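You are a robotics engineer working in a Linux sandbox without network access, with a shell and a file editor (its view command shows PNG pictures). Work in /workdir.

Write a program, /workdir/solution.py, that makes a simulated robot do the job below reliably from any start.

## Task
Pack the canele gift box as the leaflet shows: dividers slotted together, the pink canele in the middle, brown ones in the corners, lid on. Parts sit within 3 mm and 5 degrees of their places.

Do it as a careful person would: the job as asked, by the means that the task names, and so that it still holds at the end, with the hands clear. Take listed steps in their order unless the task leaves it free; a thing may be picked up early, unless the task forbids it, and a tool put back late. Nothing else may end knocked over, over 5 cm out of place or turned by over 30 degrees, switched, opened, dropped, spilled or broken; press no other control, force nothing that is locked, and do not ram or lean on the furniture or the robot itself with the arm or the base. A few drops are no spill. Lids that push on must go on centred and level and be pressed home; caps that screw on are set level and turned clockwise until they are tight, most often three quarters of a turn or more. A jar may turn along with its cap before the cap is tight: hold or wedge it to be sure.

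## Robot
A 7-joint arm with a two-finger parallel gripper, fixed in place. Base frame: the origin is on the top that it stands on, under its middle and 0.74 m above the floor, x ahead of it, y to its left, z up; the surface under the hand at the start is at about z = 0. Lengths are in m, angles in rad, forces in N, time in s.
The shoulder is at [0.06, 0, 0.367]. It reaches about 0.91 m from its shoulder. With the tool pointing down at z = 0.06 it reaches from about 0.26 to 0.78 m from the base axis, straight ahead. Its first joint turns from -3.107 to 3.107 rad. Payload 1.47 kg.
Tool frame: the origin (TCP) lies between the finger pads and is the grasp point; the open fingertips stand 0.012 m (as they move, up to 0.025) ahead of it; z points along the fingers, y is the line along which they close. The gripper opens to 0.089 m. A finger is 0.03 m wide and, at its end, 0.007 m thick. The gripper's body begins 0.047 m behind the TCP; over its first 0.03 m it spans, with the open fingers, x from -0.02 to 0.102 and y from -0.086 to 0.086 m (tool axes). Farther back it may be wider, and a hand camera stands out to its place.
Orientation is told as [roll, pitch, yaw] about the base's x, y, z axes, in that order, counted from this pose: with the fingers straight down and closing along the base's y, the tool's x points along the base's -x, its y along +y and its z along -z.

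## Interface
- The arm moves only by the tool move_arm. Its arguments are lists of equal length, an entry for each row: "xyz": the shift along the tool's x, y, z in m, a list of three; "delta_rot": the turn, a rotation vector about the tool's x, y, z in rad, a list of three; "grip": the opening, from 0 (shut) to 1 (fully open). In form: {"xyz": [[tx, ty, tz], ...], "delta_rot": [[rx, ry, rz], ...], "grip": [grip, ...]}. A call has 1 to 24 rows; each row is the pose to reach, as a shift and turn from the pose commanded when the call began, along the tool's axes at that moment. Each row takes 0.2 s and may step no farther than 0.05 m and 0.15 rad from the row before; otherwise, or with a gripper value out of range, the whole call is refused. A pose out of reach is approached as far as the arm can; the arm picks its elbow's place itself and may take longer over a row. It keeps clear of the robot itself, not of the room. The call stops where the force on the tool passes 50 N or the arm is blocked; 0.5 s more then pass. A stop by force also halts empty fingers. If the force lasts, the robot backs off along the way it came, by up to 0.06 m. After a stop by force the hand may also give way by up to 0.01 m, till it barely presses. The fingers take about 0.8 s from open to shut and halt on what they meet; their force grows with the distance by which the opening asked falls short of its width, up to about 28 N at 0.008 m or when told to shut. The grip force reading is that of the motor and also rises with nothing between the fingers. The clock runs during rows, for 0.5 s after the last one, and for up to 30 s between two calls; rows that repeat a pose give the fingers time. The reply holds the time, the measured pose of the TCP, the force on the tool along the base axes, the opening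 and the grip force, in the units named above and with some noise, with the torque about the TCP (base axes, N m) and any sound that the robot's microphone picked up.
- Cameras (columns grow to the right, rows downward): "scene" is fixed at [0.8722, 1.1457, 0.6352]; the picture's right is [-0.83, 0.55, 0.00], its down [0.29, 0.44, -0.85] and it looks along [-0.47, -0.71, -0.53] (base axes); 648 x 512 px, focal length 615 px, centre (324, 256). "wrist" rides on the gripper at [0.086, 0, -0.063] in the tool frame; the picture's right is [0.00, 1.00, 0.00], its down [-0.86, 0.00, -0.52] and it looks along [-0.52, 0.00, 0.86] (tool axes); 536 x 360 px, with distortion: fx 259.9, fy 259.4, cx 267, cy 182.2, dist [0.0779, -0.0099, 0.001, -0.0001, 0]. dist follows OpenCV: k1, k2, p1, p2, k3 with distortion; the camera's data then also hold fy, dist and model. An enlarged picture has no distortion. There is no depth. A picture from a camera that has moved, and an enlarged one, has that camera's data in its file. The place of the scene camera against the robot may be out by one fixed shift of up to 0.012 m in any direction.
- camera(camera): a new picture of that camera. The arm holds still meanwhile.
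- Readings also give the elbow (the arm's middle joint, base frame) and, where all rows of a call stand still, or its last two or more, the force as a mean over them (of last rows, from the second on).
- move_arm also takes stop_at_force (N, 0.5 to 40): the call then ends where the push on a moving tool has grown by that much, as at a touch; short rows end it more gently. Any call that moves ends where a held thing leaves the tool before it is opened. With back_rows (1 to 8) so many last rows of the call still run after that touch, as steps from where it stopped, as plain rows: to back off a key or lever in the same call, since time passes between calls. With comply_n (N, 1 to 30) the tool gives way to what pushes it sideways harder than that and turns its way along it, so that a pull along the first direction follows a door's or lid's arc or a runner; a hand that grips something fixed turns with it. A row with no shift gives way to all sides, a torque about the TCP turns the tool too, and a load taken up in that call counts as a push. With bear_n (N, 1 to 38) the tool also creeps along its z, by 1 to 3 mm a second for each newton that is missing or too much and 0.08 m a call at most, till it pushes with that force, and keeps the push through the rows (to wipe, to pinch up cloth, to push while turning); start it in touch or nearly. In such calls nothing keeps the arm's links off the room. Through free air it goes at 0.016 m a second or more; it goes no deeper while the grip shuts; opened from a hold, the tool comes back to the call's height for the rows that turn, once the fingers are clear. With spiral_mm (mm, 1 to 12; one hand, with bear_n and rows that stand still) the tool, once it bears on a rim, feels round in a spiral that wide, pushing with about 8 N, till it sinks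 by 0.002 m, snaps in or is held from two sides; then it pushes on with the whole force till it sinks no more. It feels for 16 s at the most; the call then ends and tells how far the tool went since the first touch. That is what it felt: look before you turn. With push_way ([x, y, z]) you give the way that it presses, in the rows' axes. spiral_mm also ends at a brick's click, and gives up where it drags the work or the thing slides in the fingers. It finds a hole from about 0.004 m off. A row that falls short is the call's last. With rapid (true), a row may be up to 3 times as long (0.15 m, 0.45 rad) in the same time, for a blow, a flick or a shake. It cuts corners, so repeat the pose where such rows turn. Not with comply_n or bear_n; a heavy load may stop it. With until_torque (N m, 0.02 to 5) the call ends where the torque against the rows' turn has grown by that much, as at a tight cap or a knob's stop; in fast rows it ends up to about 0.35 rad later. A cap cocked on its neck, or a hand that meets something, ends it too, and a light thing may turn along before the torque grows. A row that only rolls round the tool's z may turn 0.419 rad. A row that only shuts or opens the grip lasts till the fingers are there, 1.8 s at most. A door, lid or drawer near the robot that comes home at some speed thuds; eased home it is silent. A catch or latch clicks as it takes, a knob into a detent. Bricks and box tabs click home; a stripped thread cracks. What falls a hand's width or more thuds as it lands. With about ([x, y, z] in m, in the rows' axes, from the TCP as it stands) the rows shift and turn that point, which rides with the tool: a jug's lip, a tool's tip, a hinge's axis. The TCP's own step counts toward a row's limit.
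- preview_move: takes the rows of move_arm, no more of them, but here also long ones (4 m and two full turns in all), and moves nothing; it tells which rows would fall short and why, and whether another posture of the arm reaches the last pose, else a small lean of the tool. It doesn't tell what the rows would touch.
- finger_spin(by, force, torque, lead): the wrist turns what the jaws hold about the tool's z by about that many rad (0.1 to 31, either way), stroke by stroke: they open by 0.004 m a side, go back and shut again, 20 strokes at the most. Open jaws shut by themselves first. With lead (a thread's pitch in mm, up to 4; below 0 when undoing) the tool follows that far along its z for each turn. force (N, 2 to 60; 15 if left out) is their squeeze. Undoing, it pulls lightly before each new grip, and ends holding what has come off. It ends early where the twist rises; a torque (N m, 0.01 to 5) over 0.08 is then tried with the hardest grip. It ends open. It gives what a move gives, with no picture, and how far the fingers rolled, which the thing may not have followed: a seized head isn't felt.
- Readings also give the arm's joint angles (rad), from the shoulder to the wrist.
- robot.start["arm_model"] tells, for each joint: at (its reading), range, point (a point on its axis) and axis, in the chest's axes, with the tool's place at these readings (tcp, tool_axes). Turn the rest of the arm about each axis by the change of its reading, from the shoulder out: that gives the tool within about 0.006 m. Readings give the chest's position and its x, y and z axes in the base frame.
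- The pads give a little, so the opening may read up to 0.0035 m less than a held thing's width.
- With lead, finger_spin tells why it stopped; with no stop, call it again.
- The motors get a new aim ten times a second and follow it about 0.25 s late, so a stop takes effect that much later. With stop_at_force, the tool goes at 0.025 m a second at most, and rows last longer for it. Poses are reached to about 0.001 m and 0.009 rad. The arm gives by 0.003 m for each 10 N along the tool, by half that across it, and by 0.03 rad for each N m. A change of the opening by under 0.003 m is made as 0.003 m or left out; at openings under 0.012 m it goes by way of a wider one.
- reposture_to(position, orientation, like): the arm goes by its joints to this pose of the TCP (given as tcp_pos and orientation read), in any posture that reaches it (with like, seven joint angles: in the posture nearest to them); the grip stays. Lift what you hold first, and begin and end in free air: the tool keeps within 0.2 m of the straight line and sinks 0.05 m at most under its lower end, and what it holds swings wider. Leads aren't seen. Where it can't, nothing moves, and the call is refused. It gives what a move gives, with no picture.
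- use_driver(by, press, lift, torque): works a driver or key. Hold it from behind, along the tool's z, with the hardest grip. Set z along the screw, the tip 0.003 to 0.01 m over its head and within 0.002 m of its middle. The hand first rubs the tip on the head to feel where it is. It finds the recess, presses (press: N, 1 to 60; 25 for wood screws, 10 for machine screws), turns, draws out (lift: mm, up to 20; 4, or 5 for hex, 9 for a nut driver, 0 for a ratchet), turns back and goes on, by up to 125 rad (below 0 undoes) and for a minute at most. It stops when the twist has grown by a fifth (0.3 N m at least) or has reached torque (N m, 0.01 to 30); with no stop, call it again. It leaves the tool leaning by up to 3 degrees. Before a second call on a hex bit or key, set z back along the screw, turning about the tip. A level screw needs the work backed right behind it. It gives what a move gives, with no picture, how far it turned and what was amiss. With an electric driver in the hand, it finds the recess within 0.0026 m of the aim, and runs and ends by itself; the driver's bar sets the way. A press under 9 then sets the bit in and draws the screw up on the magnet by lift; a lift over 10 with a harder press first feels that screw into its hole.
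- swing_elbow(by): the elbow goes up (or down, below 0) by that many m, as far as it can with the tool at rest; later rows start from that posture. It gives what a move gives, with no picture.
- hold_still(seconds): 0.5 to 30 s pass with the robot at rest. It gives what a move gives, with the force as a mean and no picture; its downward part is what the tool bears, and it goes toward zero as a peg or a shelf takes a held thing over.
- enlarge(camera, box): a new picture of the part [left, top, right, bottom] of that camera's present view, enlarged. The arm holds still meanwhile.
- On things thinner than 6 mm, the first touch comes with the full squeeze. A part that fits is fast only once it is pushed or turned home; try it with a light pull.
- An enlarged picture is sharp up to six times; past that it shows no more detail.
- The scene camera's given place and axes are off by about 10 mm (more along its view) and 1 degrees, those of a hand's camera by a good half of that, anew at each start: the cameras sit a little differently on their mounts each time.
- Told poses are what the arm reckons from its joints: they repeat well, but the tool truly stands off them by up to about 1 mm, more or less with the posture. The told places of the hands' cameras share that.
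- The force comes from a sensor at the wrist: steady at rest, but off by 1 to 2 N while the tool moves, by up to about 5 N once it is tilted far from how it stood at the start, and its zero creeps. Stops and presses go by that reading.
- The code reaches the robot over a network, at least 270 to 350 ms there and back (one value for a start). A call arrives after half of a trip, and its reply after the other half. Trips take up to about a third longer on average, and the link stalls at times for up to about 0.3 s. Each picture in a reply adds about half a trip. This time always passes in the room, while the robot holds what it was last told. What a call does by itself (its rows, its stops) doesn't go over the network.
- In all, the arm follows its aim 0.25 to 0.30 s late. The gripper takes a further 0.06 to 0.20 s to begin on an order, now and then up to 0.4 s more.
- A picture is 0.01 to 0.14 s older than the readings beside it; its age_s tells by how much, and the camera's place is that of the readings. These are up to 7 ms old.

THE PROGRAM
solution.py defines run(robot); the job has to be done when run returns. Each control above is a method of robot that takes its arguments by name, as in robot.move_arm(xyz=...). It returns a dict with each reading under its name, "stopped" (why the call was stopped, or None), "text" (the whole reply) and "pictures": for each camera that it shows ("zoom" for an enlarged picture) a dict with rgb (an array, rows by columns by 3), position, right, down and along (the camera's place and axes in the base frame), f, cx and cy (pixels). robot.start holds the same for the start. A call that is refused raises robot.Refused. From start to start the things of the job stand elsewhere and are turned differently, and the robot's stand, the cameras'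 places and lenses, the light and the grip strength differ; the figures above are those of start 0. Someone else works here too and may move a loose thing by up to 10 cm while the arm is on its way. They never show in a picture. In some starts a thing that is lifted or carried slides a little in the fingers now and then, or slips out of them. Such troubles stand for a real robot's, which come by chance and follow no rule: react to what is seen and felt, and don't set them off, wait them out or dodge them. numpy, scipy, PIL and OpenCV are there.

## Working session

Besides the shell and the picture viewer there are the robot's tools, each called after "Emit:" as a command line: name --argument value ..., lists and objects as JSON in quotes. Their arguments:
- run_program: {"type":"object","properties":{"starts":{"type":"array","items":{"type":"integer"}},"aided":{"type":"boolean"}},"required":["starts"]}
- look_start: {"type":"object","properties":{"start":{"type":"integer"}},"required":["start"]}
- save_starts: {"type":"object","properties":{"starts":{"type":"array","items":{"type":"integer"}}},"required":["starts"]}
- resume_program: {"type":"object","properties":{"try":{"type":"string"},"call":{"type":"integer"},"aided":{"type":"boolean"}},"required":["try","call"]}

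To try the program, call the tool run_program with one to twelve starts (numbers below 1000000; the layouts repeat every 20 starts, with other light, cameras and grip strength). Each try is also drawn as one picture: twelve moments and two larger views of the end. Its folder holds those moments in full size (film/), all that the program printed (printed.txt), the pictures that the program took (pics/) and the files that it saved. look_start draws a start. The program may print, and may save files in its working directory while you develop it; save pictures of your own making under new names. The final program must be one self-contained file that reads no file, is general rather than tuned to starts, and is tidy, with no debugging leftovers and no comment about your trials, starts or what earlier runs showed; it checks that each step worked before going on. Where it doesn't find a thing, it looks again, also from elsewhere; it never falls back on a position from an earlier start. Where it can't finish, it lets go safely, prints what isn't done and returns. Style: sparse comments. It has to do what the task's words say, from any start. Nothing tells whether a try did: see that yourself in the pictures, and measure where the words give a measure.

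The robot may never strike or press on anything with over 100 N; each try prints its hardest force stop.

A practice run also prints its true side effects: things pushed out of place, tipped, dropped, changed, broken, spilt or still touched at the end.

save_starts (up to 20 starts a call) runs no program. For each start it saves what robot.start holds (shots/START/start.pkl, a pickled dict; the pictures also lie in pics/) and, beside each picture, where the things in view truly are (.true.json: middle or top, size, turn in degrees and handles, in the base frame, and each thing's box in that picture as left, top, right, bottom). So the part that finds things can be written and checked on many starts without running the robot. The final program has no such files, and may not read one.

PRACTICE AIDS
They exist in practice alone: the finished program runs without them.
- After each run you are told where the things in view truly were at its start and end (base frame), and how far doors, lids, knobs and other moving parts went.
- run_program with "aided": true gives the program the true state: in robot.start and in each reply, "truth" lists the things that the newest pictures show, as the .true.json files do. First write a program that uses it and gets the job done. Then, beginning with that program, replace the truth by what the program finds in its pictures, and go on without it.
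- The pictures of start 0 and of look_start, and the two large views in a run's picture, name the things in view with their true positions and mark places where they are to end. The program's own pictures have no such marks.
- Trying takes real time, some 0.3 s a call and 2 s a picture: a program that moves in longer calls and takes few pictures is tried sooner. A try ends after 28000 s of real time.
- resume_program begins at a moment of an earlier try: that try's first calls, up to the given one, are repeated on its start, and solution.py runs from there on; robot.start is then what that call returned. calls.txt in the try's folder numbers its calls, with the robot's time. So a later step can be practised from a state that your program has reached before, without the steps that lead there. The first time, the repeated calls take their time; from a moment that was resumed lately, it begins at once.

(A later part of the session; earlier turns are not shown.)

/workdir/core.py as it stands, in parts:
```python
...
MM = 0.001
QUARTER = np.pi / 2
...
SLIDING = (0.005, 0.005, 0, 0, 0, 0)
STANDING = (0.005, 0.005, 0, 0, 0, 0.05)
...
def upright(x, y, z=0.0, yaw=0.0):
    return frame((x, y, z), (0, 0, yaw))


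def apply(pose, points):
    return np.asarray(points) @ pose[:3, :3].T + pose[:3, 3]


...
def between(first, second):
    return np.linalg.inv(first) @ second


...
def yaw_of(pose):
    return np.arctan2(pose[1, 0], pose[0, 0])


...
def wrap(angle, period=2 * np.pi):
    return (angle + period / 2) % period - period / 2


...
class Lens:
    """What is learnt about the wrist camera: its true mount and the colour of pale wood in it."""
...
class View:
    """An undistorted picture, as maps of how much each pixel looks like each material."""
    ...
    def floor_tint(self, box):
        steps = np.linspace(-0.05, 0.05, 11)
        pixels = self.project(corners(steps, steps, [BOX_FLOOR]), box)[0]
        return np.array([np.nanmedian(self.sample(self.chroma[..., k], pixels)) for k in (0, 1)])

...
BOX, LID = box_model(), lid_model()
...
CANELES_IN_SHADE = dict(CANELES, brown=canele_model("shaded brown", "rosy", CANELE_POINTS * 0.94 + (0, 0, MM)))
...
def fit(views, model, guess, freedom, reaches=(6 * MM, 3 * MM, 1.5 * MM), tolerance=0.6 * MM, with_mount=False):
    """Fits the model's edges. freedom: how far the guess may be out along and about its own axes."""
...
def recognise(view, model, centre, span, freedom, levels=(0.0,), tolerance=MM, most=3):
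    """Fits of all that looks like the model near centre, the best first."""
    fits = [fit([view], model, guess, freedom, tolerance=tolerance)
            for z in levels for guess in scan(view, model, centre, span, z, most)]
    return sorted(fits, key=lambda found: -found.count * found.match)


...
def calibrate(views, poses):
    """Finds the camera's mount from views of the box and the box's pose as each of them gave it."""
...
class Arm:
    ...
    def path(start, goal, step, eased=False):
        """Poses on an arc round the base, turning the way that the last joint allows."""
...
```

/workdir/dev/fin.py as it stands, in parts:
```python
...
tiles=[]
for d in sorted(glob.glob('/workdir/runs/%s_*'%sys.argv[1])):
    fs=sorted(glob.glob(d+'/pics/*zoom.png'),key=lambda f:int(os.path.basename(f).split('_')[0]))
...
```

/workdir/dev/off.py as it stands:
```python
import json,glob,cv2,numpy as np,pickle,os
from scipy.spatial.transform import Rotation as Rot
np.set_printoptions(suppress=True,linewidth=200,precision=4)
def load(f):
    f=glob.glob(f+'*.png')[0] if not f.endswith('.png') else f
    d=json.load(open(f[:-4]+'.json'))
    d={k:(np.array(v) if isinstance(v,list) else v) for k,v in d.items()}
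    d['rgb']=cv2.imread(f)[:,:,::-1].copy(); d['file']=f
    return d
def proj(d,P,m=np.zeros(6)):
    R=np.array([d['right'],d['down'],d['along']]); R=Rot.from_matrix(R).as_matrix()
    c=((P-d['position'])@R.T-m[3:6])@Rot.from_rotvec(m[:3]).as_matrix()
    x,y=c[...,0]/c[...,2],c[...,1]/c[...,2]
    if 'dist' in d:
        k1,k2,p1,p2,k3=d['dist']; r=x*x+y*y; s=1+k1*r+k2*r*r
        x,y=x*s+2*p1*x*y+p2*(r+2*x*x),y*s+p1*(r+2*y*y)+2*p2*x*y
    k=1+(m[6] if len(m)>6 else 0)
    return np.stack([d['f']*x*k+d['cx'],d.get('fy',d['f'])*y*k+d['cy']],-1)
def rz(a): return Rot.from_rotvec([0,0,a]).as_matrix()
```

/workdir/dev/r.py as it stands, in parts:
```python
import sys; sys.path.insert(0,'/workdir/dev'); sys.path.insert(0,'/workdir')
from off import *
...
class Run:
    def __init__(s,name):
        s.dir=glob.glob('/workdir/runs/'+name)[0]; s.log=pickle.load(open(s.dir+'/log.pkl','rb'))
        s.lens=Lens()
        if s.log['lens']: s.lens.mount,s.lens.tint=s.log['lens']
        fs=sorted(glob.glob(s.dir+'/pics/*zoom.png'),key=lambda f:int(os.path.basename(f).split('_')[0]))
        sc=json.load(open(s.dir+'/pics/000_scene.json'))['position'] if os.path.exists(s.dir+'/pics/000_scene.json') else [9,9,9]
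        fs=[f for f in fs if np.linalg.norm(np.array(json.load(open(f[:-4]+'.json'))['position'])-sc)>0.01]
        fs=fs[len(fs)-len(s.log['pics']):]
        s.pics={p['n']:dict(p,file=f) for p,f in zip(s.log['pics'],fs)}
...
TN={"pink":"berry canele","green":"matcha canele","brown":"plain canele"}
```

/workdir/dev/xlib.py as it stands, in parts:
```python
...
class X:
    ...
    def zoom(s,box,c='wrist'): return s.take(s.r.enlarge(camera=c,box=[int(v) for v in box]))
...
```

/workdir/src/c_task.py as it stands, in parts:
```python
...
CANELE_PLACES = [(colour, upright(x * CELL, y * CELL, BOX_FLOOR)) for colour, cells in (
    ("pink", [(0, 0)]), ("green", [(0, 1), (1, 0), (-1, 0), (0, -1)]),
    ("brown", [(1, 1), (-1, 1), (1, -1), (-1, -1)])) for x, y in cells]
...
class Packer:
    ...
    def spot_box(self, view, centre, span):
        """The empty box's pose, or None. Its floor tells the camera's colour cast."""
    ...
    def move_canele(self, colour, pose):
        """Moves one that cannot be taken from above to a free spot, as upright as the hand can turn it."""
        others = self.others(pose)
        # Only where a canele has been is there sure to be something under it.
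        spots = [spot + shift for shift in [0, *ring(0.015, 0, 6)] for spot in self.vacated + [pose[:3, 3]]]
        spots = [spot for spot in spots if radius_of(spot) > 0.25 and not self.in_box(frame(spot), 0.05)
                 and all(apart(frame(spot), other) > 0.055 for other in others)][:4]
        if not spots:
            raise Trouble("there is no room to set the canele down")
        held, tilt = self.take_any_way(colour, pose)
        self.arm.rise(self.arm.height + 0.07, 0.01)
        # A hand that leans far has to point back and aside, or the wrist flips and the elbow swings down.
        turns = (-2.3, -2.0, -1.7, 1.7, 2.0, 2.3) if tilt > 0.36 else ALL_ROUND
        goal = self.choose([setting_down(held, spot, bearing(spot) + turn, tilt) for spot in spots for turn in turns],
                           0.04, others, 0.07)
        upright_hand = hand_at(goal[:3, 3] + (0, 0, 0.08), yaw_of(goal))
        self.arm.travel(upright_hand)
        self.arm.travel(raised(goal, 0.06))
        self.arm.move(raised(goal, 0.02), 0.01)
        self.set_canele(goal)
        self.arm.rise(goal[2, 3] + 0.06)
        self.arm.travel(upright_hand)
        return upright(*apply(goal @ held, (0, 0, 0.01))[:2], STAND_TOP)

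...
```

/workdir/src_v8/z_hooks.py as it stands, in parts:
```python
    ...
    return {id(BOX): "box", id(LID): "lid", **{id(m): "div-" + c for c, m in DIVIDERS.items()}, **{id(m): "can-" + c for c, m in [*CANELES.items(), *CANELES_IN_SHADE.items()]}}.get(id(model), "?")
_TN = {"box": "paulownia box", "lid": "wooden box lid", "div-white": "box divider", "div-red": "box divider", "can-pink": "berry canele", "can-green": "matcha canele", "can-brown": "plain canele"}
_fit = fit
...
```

View /workdir/m1.png

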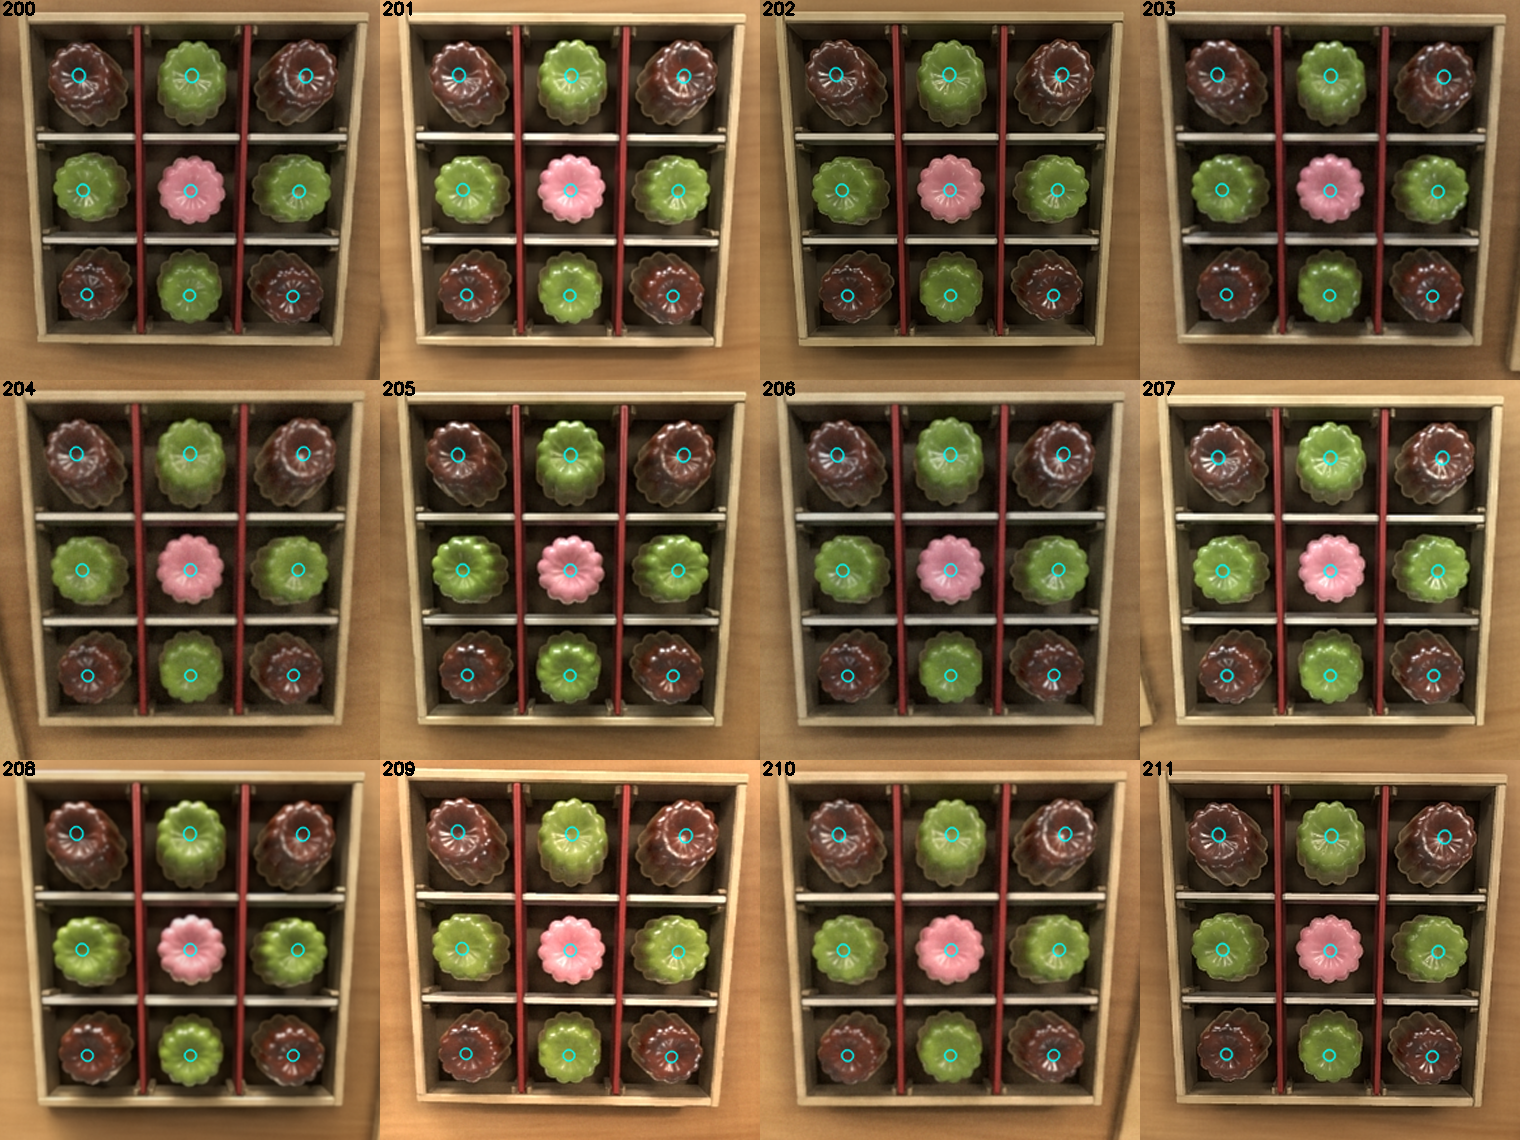

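```bash
cd /workdir && cat > dev/fin2.py <<'E'
import sys; sys.path.insert(0,'/workdir/dev')
from r import *
EA=[];EB=[]
for d in sorted(glob.glob('/workdir/runs/%s_*'%sys.argv[1])):
    fs=sorted(glob.glob(d+'/pics/*zoom.png'),key=lambda f:int(os.path.basename(f).split('_')[0]))
    J=[json.load(open(f[:-4]+'.json')) for f in fs]
    lens=Lens(); P=Packer.__new__(Packer); P.lens=lens
    def V(i):
        p=load(fs[i]); w=View(p,lens); w.rgb=p['rgb']; return w
    end=np.array(J[-1]['position'][:2])
    i0=min(i for i,j in enumerate(J) if j['position'][2]<0.37)
    b=P.spot_box(V(i0-1),end,0.2)
    views=[V(i) for i in range(i0,i0+5)]
    poses=[P.spot_box(v,b[:2,3],0.04) for v in views]
    ok=[k for k,p in enumerate(poses) if p is not None]
    box,m=calibrate([views[k] for k in ok],[poses[k] for k in ok]); lens.tint=views[1].floor_tint(box)
    ins=[i for i,j in enumerate(J) if abs(j['position'][2]-0.28)<0.004 and np.linalg.norm(j['position'][:2]-end)<0.12]
    def boxin(i,yaw=None):
        w=V(i); B=recognise(w,BOX,J[i]['position'][:2],0.02,STANDING,tolerance=0.7*MM,most=5)
        B=B[0] if B else fit([w],BOX,upright(*J[i]['position'][:2],0,yaw),STANDING)
        y=yaw_of(B.pose); return w,upright(*B.pose[:2,3],0,y if yaw is None else yaw+wrap(y-yaw,QUARTER))
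    w,Bp=boxin(ins[-1])
    T=None
    if os.path.exists(d+'/log.pkl'):
        R=Run(os.path.basename(d)); T=[p for p in R.pics.values() if p['file']==fs[ins[-1]]][0]['truth']
        Bt=Bp.copy(); Bt[:2,3]=[t for t in T if t['name']=='paulownia box'][0]['centre'][:2]
    A=[];Bc=[];C=[]
    for c,pl in CANELE_PLACES:
        M=CANELES_IN_SHADE[c]
        a=between(Bp@pl,fit([w],M,Bp@pl,SLIDING,tolerance=MM).pose)[:2,3]*1e3
        k=max(i for i,j in enumerate(J) if abs(j['position'][2]-0.196)<0.003 and i+1 in ins and np.linalg.norm(np.subtract(j['position'][:2],J[i+1]['position'][:2])-((Bp@pl)[:2,3]-Bp[:2,3]))<0.012)
        _,Bk=boxin(k+1,yaw_of(Bp))
        bb=between(Bk@pl,fit([V(k)],M,Bk@pl,SLIDING,tolerance=MM).pose)[:2,3]*1e3
        A.append(np.linalg.norm(a));Bc.append(np.linalg.norm(bb))
        if T:
            t=min((apply(np.linalg.inv(Bt@pl),t['centre'])[:2]*1e3 for t in T if t['name']==TN[c]),key=np.linalg.norm)
            C.append(np.linalg.norm(t)); EA.append(np.linalg.norm(a-t)); EB.append(np.linalg.norm(bb-t))
    print(d[-3:],'slant max %.1f'%max(A),'from above',np.round(Bc,1),'true',np.round(C,1))
if EA: print('error slant mean %.1f max %.1f; from above mean %.1f max %.1f'%(np.mean(EA),max(EA),np.mean(EB),max(EB)))
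E
(python dev/fin2.py 044 > /tmp/a.txt 2>&1 & python dev/fin2.py 045 > /tmp/b.txt 2>&1; wait); cat /tmp/a.txt /tmp/b.txt
```

```text
159 slant max 3.8 from above [0.4 0.7 1.3 1.6 0.8 0.2 0.9 1.3 1.1] true [0.  0.4 0.4 0.4 0.9 0.5 0.5 0.5 1. ]
160 slant max 4.0 from above [0.2 0.7 0.7 0.4 0.8 0.9 0.6 0.4 0.6] true [1.4 1.1 1.4 1.4 1.3 1.2 0.2 1.3 0.8]
161 slant max 4.6 from above [0.7 0.8 0.9 0.5 1.1 1.5 0.7 1.8 1. ] true [1.  1.4 1.  0.1 1.  0.1 0.1 0.1 0.9]
162 slant max 3.1 from above [0.5 0.6 0.6 1.8 0.3 0.6 1.1 1.5 1. ] true [0.  0.4 0.4 0.4 1.  0.6 0.6 1.5 1.5]
163 slant max 3.5 from above [1.1 1.1 1.3 0.6 1.7 1.1 0.7 1.3 0.7] true [1.4 1.4 0.5 0.9 0.8 0.7 1.2 1.3 0.3]
165 slant max 3.4 from above [0.3 1.5 1.7 1.7 0.8 0.6 0.4 1.4 1. ] true [1.  0.6 1.4 0.8 0.6 0.7 0.3 0.7 1.1]
166 slant max 2.3 from above [0.4 1.1 1.4 1.5 0.8 1.1 0.7 1.  1. ] true [0.  0.7 0.5 0.9 0.5 0.8 1.2 0.8 0.8]
167 slant max 4.8 from above [0.6 0.9 0.5 0.8 0.8 0.4 0.6 0.9 0.9] true [1.  0.6 1.5 1.5 0.9 1.  0.8 1.  1.3]
168 slant max 5.0 from above [0.8 1.1 1.1 0.2 0.1 1.  0.8 1.1 1.1] true [1.  1.5 0.7 0.7 0.9 0.2 0.8 1.  2. ]
169 slant max 4.4 from above [0.3 1.2 0.7 0.9 0.7 0.9 1.3 0.8 1.5] true [0.  0.6 0.9 0.6 0.9 0.8 0.8 1.2 1.5]
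170 slant max 3.5 from above [1.  1.1 1.9 0.8 0.8 0.9 0.9 1.1 1.6] true [1.4 0.4 1.6 0.6 0.9 0.6 0.6 1.5 1.5]
171 slant max 3.8 from above [0.3 1.1 0.6 1.1 0.6 0.3 0.9 1.  0.7] true [1.  0.7 0.9 1.4 0.4 0.5 1.  1.3 1.5]
error slant mean 2.2 max 4.8; from above mean 0.8 max 1.9
200 slant max 3.2 from above [1.2 1.4 0.8 0.7 1.8 1.4 1.2 1.2 0.8] true []
201 slant max 4.0 from above [1.2 1.  1.5 1.4 1.6 1.5 1.6 1.3 1.1] true []
202 slant max 3.4 from above [0.7 0.3 1.  0.4 0.9 0.6 0.8 0.4 1.5] true []
203 slant max 4.4 from above [0.6 0.3 1.  1.4 0.6 0.4 0.5 0.6 0.9] true []
204 slant max 4.1 from above [0.7 0.8 0.4 0.3 0.9 1.1 1.3 0.5 1.4] true []
205 slant max 3.4 from above [0.2 1.1 0.8 0.8 1.4 0.3 0.4 1.  0.6] true []
206 slant max 3.5 from above [0.3 0.7 1.3 0.4 1.7 1.6 0.7 1.  0.4] true []
207 slant max 5.1 from above [1.2 1.3 0.5 0.7 1.1 0.7 1.4 1.1 0.2] true []
208 slant max 3.9 from above [1.1 1.  1.  0.6 0.6 0.9 0.9 1.1 0.8] true []
209 slant max 3.3 from above [0.7 1.  1.4 2.  1.3 0.5 0.6 0.3 1.5] true []
210 slant max 3.4 from above [0.3 0.5 0.7 0.8 1.5 0.4 1.5 1.  1.7] true []
211 slant max 3.1 from above [0.3 1.5 0.7 0.5 1.4 1.1 0.8 0.6 0.5] true []
```

```bash
cd /workdir && cat > dev/fin3.py <<'E'
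import sys,glob,os,json,numpy as np
def seq(d):
    fs=sorted(glob.glob(d+'/pics/*zoom.png'),key=lambda f:int(os.path.basename(f).split('_')[0]))
    J=[json.load(open(f[:-4]+'.json')) for f in fs]; end=np.array(J[-1]['position'][:2]); s=''
    for j in J:
        z=j['position'][2]; r=np.linalg.norm(j['position'][:2]-end)
        s+=('W' if z>0.37 else 'I' if abs(z-.28)<.004 and r<.12 else 'S' if abs(z-.33)<.003 and r<.02 else 'O' if z>.295 else 'R' if abs(z-.26)<.003 else 'C' if abs(z-.196)<.002 and r<.09 else 'c' if .185<z<.225 and abs(j['along'][2])>.97 else 'b' if r<.2 else 'x')
    return fs,s
if __name__=='__main__':
    for d in sorted(glob.glob('/workdir/runs/%s_*'%sys.argv[1])):
        fs,s=seq(d); import re
        print(d[-3:],len(s),' '.join('%d:%s'%(m.start(),m.group()) for m in re.finditer(r'[^I]*I+|.+$',s)))
E
python dev/fin3.py 045; grep -hv "s move_arm$\|s enlarge$\|s reposture_to$" runs/045_*/calls.txt | head -20
```

```text
200 97 0:WWbbbbbOxbbI 12:ObbbI 17:OxbbI 22:OxbbI 27:OcxbCI 33:OcbbCI 39:OcxbCI 45:OcxxCII 52:OcbbCI 58:OcxbCI 64:OcbbCI 70:OcxbCI 76:OcxbCI 82:OcxxcxbCII 92:OxbbS
201 116 0:WWbRbbbOxbbI 12:ObbbI 17:OxII 21:ORRRI 26:ORRRbbI 33:OxbbI 38:OcxbCI 44:CI 46:OcbbCI 52:OcxCII 58:OcxbCI 64:OcxbCI 70:OcxbCI 76:OcbbCI 82:OcxbCI 88:CI 90:OcxCII 96:OcxbCI 102:OcxbCI 108:CII 111:OxbbS
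202 89 0:WWbRbbbOxbbI 12:ObbbI 17:OxbbI 22:OxbbI 27:OcxbCI 33:OcbbCI 39:CI 41:OcxbCI 47:OcxbCI 53:OcxbCI 59:OcbbCI 65:OcxbCI 71:OcxbCI 77:OcxbCII 84:OxxbS
203 111 0:WWbRbbbOxbbI 12:ObbbI 17:OxbbI 22:OxbbI 27:OcxbCI 33:OcbbCI 39:OcxbCI 45:OcxbCI 51:OcxCII 57:OcbbCI 63:OcbbCI 69:OcxbCI 75:OcxbCI 81:OcxbCII 88:CI 90:CI 92:CI 94:CI 96:CI 98:CI 100:CI 102:CI 104:CI 106:OxxbS
204 88 0:WWbbbbbOObbbI 13:ObbbI 18:OxbbI 23:OxbbI 28:OcxbCI 34:OcbbCI 40:OcxbCI 46:OcxbCI 52:OcxbCI 58:OcbbCI 64:OcxbCI 70:OcxbCI 76:OcxbCII 83:OxxbS
205 91 0:WWbRbbbObbbI 12:ObbbI 17:OxbbI 22:OxbbI 27:OcxbCI 33:OcbbCI 39:OcxbCI 45:OcxbCI 51:OcxbCI 57:OcbbCI 63:OcxbCI 69:OcxbCI 75:CI 77:OcxcxbCII 86:OxbbS
206 87 0:WWbRbbbOxbbI 12:ObbbI 17:OxbbI 22:OxbbI 27:OcxbCI 33:OcbbCI 39:OcxbCI 45:OcxbCI 51:OcxbCI 57:OcbbCI 63:OcxbCI 69:OcxbCI 75:OcxbCII 82:OxbbS
207 87 0:WWbRbbbOxbbI 12:ObbbI 17:OxbbI 22:OxbbI 27:OcxbCI 33:OcxbCI 39:OcxbCI 45:OcxbCI 51:OcxbCI 57:OcbbCI 63:OcxbCI 69:OcxbCI 75:OcxbCII 82:OxxbS
208 150 0:WWbRbbbOxbbI 12:ObbbI 17:OxII 21:ORRRbbI 28:OxII 32:ORRRI 37:ORRRI 42:ORRRbbI 49:OcxbCI 55:OcbxCII 62:OcxbCI 68:OcxbCI 74:OcxbCI 80:CI 82:OcxbCI 88:CI 90:OcbbCI 96:CI 98:OcxbCI 104:OcxbCI 110:CI 112:OcxbCI 118:CI 120:CI 122:CII 125:CI 127:CI 129:CI 131:CI 133:CI 135:CI 137:CI 139:CI 141:CI 143:CI 145:OxxbS
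209 89 0:WWbbbbbOxbbI 12:ObbbI 17:OxbbI 22:OxbbI 27:OcxbCI 33:OcbbCI 39:OcxbCI 45:OcxbCI 51:OcxbCI 57:OcbbCI 63:OcxbCI 69:OcxbCI 75:OcxcxbCII 84:OxxbS
210 131 0:WWbbbbbObII 11:ORRRbbI 18:ObbbII 24:ORRRbbI 31:OxbbI 36:OxbbI 41:OcxbCI 47:OcbbCI 53:OcxbCI 59:OcxbCI 65:OcxCII 71:OcxbCI 77:OcbCII 83:OcxbCI 89:OcxbCI 95:OcxbCI 101:OcbbCII 108:CI 110:CI 112:CI 114:CI 116:CI 118:CI 120:CI 122:CI 124:CI 126:OxxbS
211 93 0:WWbRbbbOOOObbbI 15:ObbbI 20:OxbbI 25:OxbbI 30:OcxbCI 36:OcxbCI 42:OcxbCI 48:OcxbCI 54:OcxxcxbCI 63:OcbbCI 69:OcxbCI 75:OcxbCI 81:OcxbCII 88:OxxbS
127 236.9 s hold_still
82 155.3 s hold_still
```

```bash
cd /workdir && cat > dev/fin4.py <<'E'
import sys; sys.path.insert(0,'/workdir/dev')
from fin3 import *
import cv2
def sheet(rows,out):
    ims=[]
    for st,idx in rows:
        d='/workdir/runs/045_start%d'%st; fs,s=seq(d); r=[]
        calls=[l.split() for l in open(d+'/calls.txt')]; en=[k for k,c in enumerate(calls) if c[3]=='enlarge']
        print(st,idx,''.join(c[3][0] for c in calls[en[idx[0]]:en[idx[-1]]+1]))
        for i in idx:
            im=cv2.resize(cv2.imread(fs[i]),(300,200),interpolation=cv2.INTER_AREA); cv2.putText(im,'%d #%d %s'%(st,i,s[i]),(2,14),0,0.5,(255,0,0),2); r.append(im)
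        ims.append(np.hstack(r))
    cv2.imwrite(out,np.vstack(ims))
sheet([(200,[45,46,48,51,52]),(200,[82,83,84,85,86]),(201,[52,53,54,57,58]),(201,[90,91,92,95,96]),(203,[51,52,53,56,57]),(208,[55,56,58,61,62])],'/workdir/m1.png')
sheet([(210,[65,66,67,70,71]),(210,[77,78,79,82,83]),(201,[17,18,19,21,26]),(208,[17,21,28,32,42]),(210,[7,11,18,21,24]),(211,[54,55,56,57,58])],'/workdir/m2.png')
E
python dev/fin4.py
```

```text
200 [45, 46, 48, 51, 52] emrerememmmremememe
200 [82, 83, 84, 85, 86] emremememmmmmrmmmmmmmmmre
201 [52, 53, 54, 57, 58] emreremmmmmmmemememre
201 [90, 91, 92, 95, 96] emremremmmmmmmemememre
203 [51, 52, 53, 56, 57] emreremmmmmmmmremrememre
208 [55, 56, 58, 61, 62] emrerememmmremememe
210 [65, 66, 67, 70, 71] emreremmmmmmmremrememe
210 [77, 78, 79, 82, 83] emremremmmmmmmremememe
201 [17, 18, 19, 21, 26] ememmmmmmmmrememememememmmmmmmrmmmmreme
208 [17, 21, 28, 32, 42] ememmmmmmmrememememememmmmmmeemmmmmmmmmmemrememmmmmmmmrememememememrmmmrmmmmmemememrememmrmmmmmmrmmmmeme
210 [7, 11, 18, 21, 24] ememmmmmmmmemememremeremrmmmmmeemmmmmmremememmmmmmeemmmmmmmmememe
211 [54, 55, 56, 57, 58] emrerememmmmmmmmmmmmmmmre
```

View /workdir/m1.png

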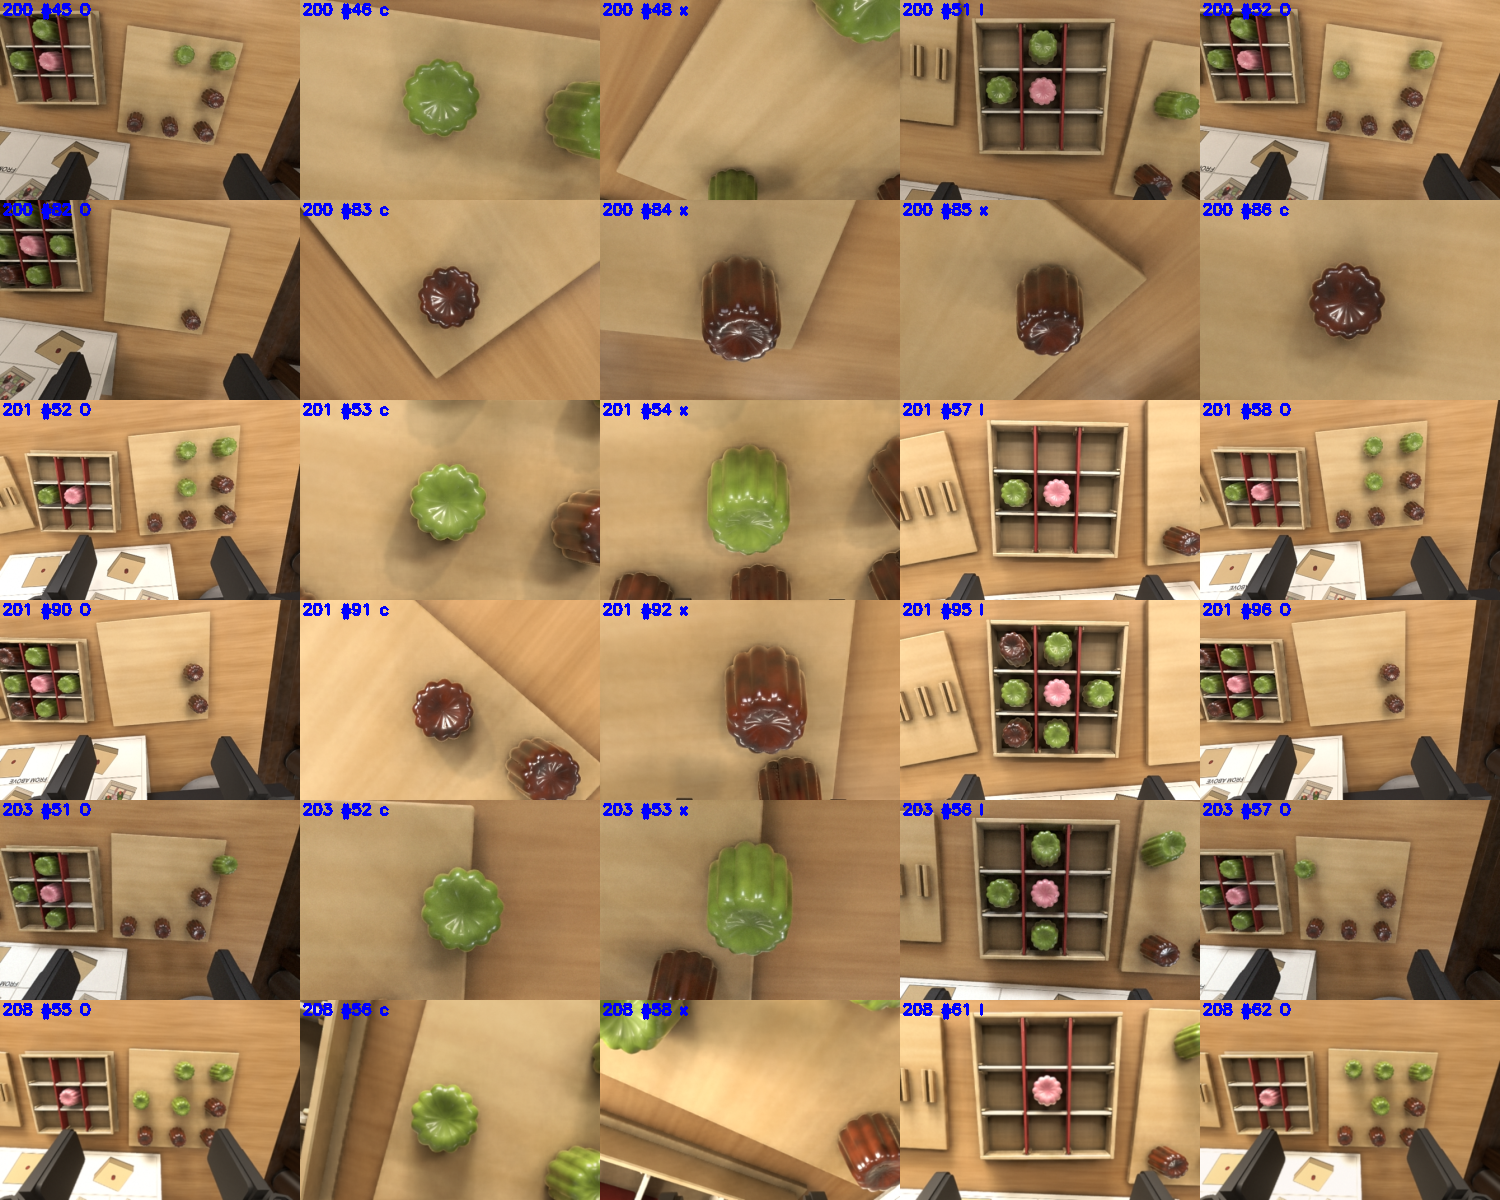

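View /workdir/m2.png

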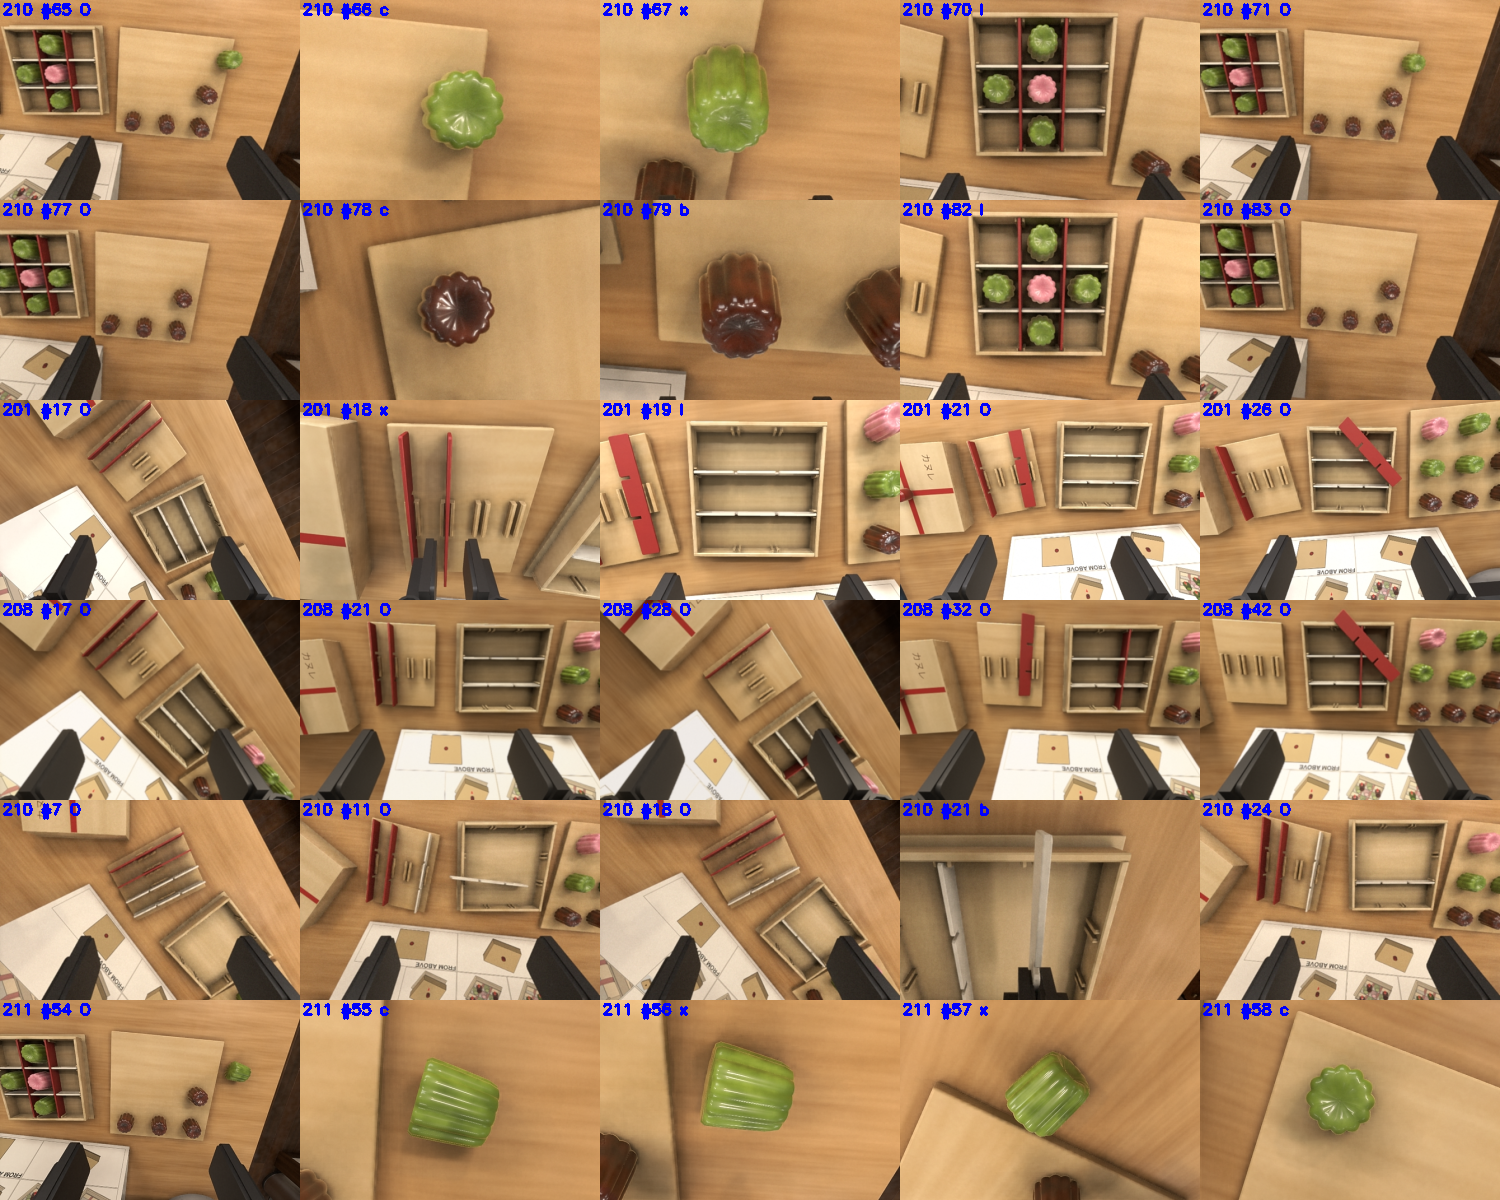

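Emit:
run_program --starts '[212,213,214,215,216,217,218,219]' --aided false

```text
start 212: the program ran to its end; ended at 577 s after 329 calls; force stops 0; side effects: none; picture: runs/046_start212/film.png
truly, at the start (base frame, m): paulownia box middle [0.455, 0.332, 0.016], turned 81.0 degrees; box divider middle [0.45, 0.474, 0.023], turned -180.0 degrees; box divider middle [0.45, 0.508, 0.023], turned -180.0 degrees; box divider middle [0.45, 0.542, 0.023], turned -180.0 degrees; box divider middle [0.45, 0.576, 0.023], turned -180.0 degrees; plain canele middle [0.375, 0.005, 0.029], turned 90.0 degrees; plain canele middle [0.375, 0.08, 0.029], turned 107.0 degrees; plain canele middle [0.375, 0.155, 0.029], turned 124.0 degrees; plain canele middle [0.45, 0.005, 0.029], turned 141.0 degrees; matcha canele middle [0.45, 0.08, 0.029], turned 158.0 degrees; matcha canele middle [0.46, 0.167, 0.029], turned 66.0 degrees; matcha canele middle [0.525, 0.005, 0.029], turned -168.0 degrees; matcha canele middle [0.525, 0.08, 0.029], turned -151.0 degrees; berry canele middle [0.525, 0.155, 0.029], turned -134.0 degrees; wooden box lid middle [0.433, 0.755, 0.036], turned 1.0 degrees; canele board middle [0.45, 0.08, 0.005], turned 90.0 degrees
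truly, at the end (base frame, m): paulownia box middle [0.455, 0.332, 0.016], turned 81.0 degrees; wooden box lid middle [0.455, 0.332, 0.042], turned 81.0 degrees; canele box leaflet middle [0.216, 0.383, 0.133], turned 92.0 degrees; divider board middle [0.45, 0.525, 0.01], turned 90.0 degrees; canele board middle [0.45, 0.08, 0.005], turned 90.0 degrees
The gift box is packed.

start 213: the program ran to its end; ended at 820 s after 457 calls; force stops 0; side effects: none; picture: runs/046_start213/film.png
truly, at the start (base frame, m): paulownia box middle [0.395, 0.327, 0.016], turned 95.0 degrees; box divider middle [0.384, 0.483, 0.023], turned 167.0 degrees; box divider middle [0.392, 0.516, 0.023], turned 167.0 degrees; box divider middle [0.399, 0.549, 0.023], turned 167.0 degrees; box divider middle [0.407, 0.582, 0.023], turned 167.0 degrees; plain canele middle [0.325, 0.005, 0.029], turned 90.0 degrees; plain canele middle [0.325, 0.08, 0.029], turned 107.0 degrees; plain canele middle [0.325, 0.155, 0.029], turned 124.0 degrees; plain canele middle [0.4, 0.005, 0.029], turned 141.0 degrees; matcha canele middle [0.4, 0.08, 0.029], turned 158.0 degrees; matcha canele middle [0.4, 0.155, 0.029], turned 175.0 degrees; matcha canele middle [0.475, 0.005, 0.029], turned -168.0 degrees; matcha canele middle [0.475, 0.08, 0.029], turned -151.0 degrees; berry canele middle [0.475, 0.155, 0.029], turned -134.0 degrees; wooden box lid middle [0.454, 0.748, 0.036], turned -108.0 degrees; canele board middle [0.4, 0.08, 0.005], turned 90.0 degrees
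truly, at the end (base frame, m): paulownia box middle [0.396, 0.328, 0.016], turned 95.0 degrees; wooden box lid middle [0.396, 0.328, 0.042], turned -84.0 degrees; canele box leaflet middle [0.153, 0.359, 0.133], turned 90.0 degrees; divider board middle [0.395, 0.533, 0.01], turned 77.0 degrees; canele board middle [0.4, 0.08, 0.005], turned 90.0 degrees
The gift box is packed.

start 214: the program ran to its end; ended at 630 s after 356 calls; force stops 0; side effects: none; picture: runs/046_start214/film.png
truly, at the start (base frame, m): paulownia box middle [0.395, 0.327, 0.016], turned 94.0 degrees; box divider middle [0.4, 0.474, 0.023], turned -180.0 degrees; box divider middle [0.4, 0.508, 0.023], turned -180.0 degrees; box divider middle [0.4, 0.542, 0.023], turned -180.0 degrees; box divider middle [0.4, 0.576, 0.023], turned -180.0 degrees; plain canele middle [0.325, 0.005, 0.029], turned 90.0 degrees; plain canele middle [0.325, 0.08, 0.029], turned 107.0 degrees; plain canele middle [0.325, 0.155, 0.029], turned 124.0 degrees; plain canele middle [0.4, 0.005, 0.029], turned 141.0 degrees; matcha canele middle [0.4, 0.08, 0.029], turned 158.0 degrees; matcha canele middle [0.4, 0.155, 0.029], turned 175.0 degrees; matcha canele middle [0.46, -0.063, 0.019], turned -77.0 degrees; matcha canele middle [0.475, 0.08, 0.029], turned -151.0 degrees; berry canele middle [0.475, 0.155, 0.029], turned -134.0 degrees; wooden box lid middle [0.377, 0.74, 0.036], turned 115.0 degrees; canele box leaflet middle [0.157, 0.362, 0.133], turned 88.0 degrees
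truly, at the end (base frame, m): paulownia box middle [0.395, 0.328, 0.016], turned 94.0 degrees; wooden box lid middle [0.395, 0.329, 0.042], turned 93.0 degrees; canele box leaflet middle [0.157, 0.362, 0.133], turned 88.0 degrees; divider board middle [0.4, 0.525, 0.01], turned 90.0 degrees; canele board middle [0.4, 0.08, 0.005], turned 90.0 degrees
The gift box is packed.

start 215: the program ran to its end; ended at 734 s after 403 calls; force stops 0; side effects: none; picture: runs/046_start215/film.png
truly, at the start (base frame, m): paulownia box middle [0.383, 0.386, 0.016], turned 3.0 degrees; box divider middle [0.4, 0.524, 0.023], turned -180.0 degrees; box divider middle [0.4, 0.558, 0.023], turned -180.0 degrees; box divider middle [0.4, 0.592, 0.023], turned -180.0 degrees; box divider middle [0.4, 0.626, 0.023], turned -180.0 degrees; plain canele middle [0.325, 0.055, 0.029], turned 90.0 degrees; plain canele middle [0.325, 0.13, 0.029], turned 107.0 degrees; plain canele middle [0.325, 0.205, 0.029], turned 124.0 degrees; plain canele middle [0.4, 0.055, 0.029], turned 141.0 degrees; matcha canele middle [0.4, 0.13, 0.029], turned 158.0 degrees; matcha canele middle [0.4, 0.205, 0.029], turned 175.0 degrees; matcha canele middle [0.472, 0.041, 0.029], turned 37.0 degrees; matcha canele middle [0.475, 0.13, 0.029], turned -151.0 degrees; berry canele middle [0.475, 0.205, 0.029], turned -134.0 degrees; wooden box lid middle [0.301, 0.786, 0.036], turned -143.0 degrees; canele board middle [0.4, 0.13, 0.005], turned 90.0 degrees
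truly, at the end (base frame, m): paulownia box middle [0.384, 0.387, 0.016], turned 3.0 degrees; wooden box lid middle [0.384, 0.387, 0.042], turned -177.0 degrees; canele box leaflet middle [0.165, 0.4, 0.133], turned 90.0 degrees; divider board middle [0.4, 0.576, 0.01], turned 90.0 degrees; canele board middle [0.4, 0.13, 0.005], turned 90.0 degrees; yellow t-shirt middle [-0.069, 0.441, 0.039], its own corners (two of the hem, then the upper outer ends) [[0.01, 0.449, 0.007], [-0.061, 0.437, 0.006], [-0.118, 0.539, 0.006], [-0.015, 0.365, 0.006]], the middle of its top edge [-0.156, 0.465, 0.013], 20% lying open
The gift box is packed.

start 216: the program ran to its end; ended at 620 s after 333 calls; force stops 0; side effects: none; picture: runs/046_start216/film.png
truly, at the start (base frame, m): paulownia box middle [0.388, 0.375, 0.016], turned 85.0 degrees; box divider middle [0.41, 0.529, 0.023], turned 178.0 degrees; box divider middle [0.411, 0.563, 0.023], turned 178.0 degrees; box divider middle [0.413, 0.597, 0.023], turned 178.0 degrees; box divider middle [0.414, 0.631, 0.023], turned 178.0 degrees; plain canele middle [0.325, 0.055, 0.029], turned 90.0 degrees; plain canele middle [0.325, 0.13, 0.029], turned 107.0 degrees; plain canele middle [0.325, 0.205, 0.029], turned 124.0 degrees; plain canele middle [0.4, 0.055, 0.029], turned 141.0 degrees; matcha canele middle [0.4, 0.13, 0.029], turned 158.0 degrees; matcha canele middle [0.4, 0.205, 0.029], turned 175.0 degrees; matcha canele middle [0.475, 0.055, 0.029], turned -168.0 degrees; matcha canele middle [0.475, 0.13, 0.029], turned -151.0 degrees; berry canele middle [0.475, 0.205, 0.029], turned -134.0 degrees; wooden box lid middle [0.301, 0.789, 0.036], turned 18.0 degrees; canele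 box leaflet middle [0.165, 0.4, 0.133], turned 90.0 degrees
truly, at the end (base frame, m): paulownia box middle [0.388, 0.374, 0.016], turned 85.0 degrees; wooden box lid middle [0.389, 0.374, 0.042], turned -95.0 degrees; canele box leaflet middle [0.165, 0.4, 0.133], turned 90.0 degrees; divider board middle [0.412, 0.579, 0.01], turned 88.0 degrees; canele board middle [0.4, 0.13, 0.005], turned 90.0 degrees
The gift box is packed.

start 217: the program ran to its end; ended at 662 s after 367 calls; force stops 0; side effects: none; picture: runs/046_start217/film.png
truly, at the start (base frame, m): paulownia box middle [0.409, 0.326, 0.016], turned 97.0 degrees; box divider middle [0.4, 0.474, 0.023], turned -180.0 degrees; box divider middle [0.4, 0.508, 0.023], turned -180.0 degrees; box divider middle [0.4, 0.542, 0.023], turned -180.0 degrees; box divider middle [0.4, 0.576, 0.023], turned -180.0 degrees; plain canele middle [0.325, 0.005, 0.029], turned 90.0 degrees; plain canele middle [0.325, 0.08, 0.029], turned 107.0 degrees; plain canele middle [0.325, 0.155, 0.029], turned 124.0 degrees; plain canele middle [0.389, 0.004, 0.029], turned -55.0 degrees; matcha canele middle [0.4, 0.08, 0.029], turned 158.0 degrees; matcha canele middle [0.4, 0.155, 0.029], turned 175.0 degrees; matcha canele middle [0.475, 0.005, 0.029], turned -168.0 degrees; matcha canele middle [0.475, 0.08, 0.029], turned -151.0 degrees; berry canele middle [0.475, 0.155, 0.029], turned -134.0 degrees; wooden box lid middle [0.469, 0.736, 0.036], turned -35.0 degrees; canele box leaflet middle [0.159, 0.369, 0.133], turned 91.0 degrees
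truly, at the end (base frame, m): paulownia box middle [0.408, 0.326, 0.016], turned 98.0 degrees; wooden box lid middle [0.408, 0.325, 0.042], turned 7.0 degrees; canele box leaflet middle [0.159, 0.369, 0.133], turned 91.0 degrees; divider board middle [0.4, 0.524, 0.01], turned 90.0 degrees; canele board middle [0.4, 0.08, 0.005], turned 90.0 degrees
The gift box is packed.

start 218: the program ran to its end; ended at 745 s after 401 calls; force stops 0; side effects: none; picture: runs/046_start218/film.png
truly, at the start (base frame, m): paulownia box middle [0.285, 0.379, 0.016], turned 77.0 degrees; box divider middle [0.294, 0.539, 0.023], turned -174.0 degrees; box divider middle [0.29, 0.573, 0.023], turned -174.0 degrees; box divider middle [0.287, 0.607, 0.023], turned -174.0 degrees; box divider middle [0.283, 0.641, 0.023], turned -174.0 degrees; plain canele middle [0.234, 0.035, 0.029], turned -57.0 degrees; plain canele middle [0.225, 0.13, 0.029], turned 107.0 degrees; plain canele middle [0.225, 0.205, 0.029], turned 124.0 degrees; plain canele middle [0.3, 0.055, 0.029], turned 141.0 degrees; matcha canele middle [0.3, 0.13, 0.029], turned 158.0 degrees; matcha canele middle [0.3, 0.205, 0.029], turned 175.0 degrees; matcha canele middle [0.367, 0.001, 0.024], turned -130.0 degrees; matcha canele middle [0.375, 0.13, 0.029], turned -151.0 degrees; berry canele middle [0.375, 0.205, 0.029], turned -134.0 degrees; wooden box lid middle [0.298, 0.784, 0.036], turned 90.0 degrees; canele box leaflet middle [0.061, 0.431, 0.133], turned 91.0 degrees
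truly, at the end (base frame, m): paulownia box middle [0.285, 0.378, 0.016], turned 77.0 degrees; wooden box lid middle [0.285, 0.378, 0.042], turned 76.0 degrees; canele box leaflet middle [0.061, 0.431, 0.133], turned 91.0 degrees; divider board middle [0.288, 0.589, 0.01], turned 95.0 degrees; canele board middle [0.3, 0.13, 0.005], turned 90.0 degrees; yellow t-shirt middle [-0.169, 0.441, 0.039], its own corners (two of the hem, then the upper outer ends) [[-0.09, 0.449, 0.007], [-0.161, 0.437, 0.006], [-0.218, 0.539, 0.006], [-0.115, 0.365, 0.006]], the middle of its top edge [-0.256, 0.465, 0.013], 20% lying open
The gift box is packed.

start 219: the program ran to its end; ended at 678 s after 379 calls; force stops 0; side effects: none; picture: runs/046_start219/film.png
truly, at the start (base frame, m): paulownia box middle [0.326, 0.382, 0.016], turned 99.0 degrees; box divider middle [0.276, 0.535, 0.023], turned -177.0 degrees; box divider middle [0.274, 0.569, 0.023], turned -177.0 degrees; box divider middle [0.272, 0.603, 0.023], turned -177.0 degrees; box divider middle [0.27, 0.637, 0.023], turned -177.0 degrees; plain canele middle [0.225, 0.055, 0.029], turned 90.0 degrees; plain canele middle [0.225, 0.13, 0.029], turned 107.0 degrees; plain canele middle [0.225, 0.205, 0.029], turned 124.0 degrees; plain canele middle [0.3, 0.055, 0.029], turned 141.0 degrees; matcha canele middle [0.3, 0.13, 0.029], turned 158.0 degrees; matcha canele middle [0.3, 0.205, 0.029], turned 175.0 degrees; matcha canele middle [0.367, 0.02, 0.029], turned 115.0 degrees; matcha canele middle [0.375, 0.13, 0.029], turned -151.0 degrees; berry canele middle [0.375, 0.205, 0.029], turned -134.0 degrees; wooden box lid middle [0.227, 0.786, 0.036], turned 95.0 degrees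; canele box leaflet middle [0.061, 0.431, 0.133], turned 91.0 degrees
truly, at the end (base frame, m): paulownia box middle [0.326, 0.382, 0.016], turned 99.0 degrees; wooden box lid middle [0.327, 0.382, 0.042], turned 9.0 degrees; canele box leaflet middle [0.061, 0.431, 0.133], turned 91.0 degrees; divider board middle [0.273, 0.585, 0.01], turned 93.0 degrees; canele board middle [0.3, 0.13, 0.005], turned 90.0 degrees
The gift box is packed.
```

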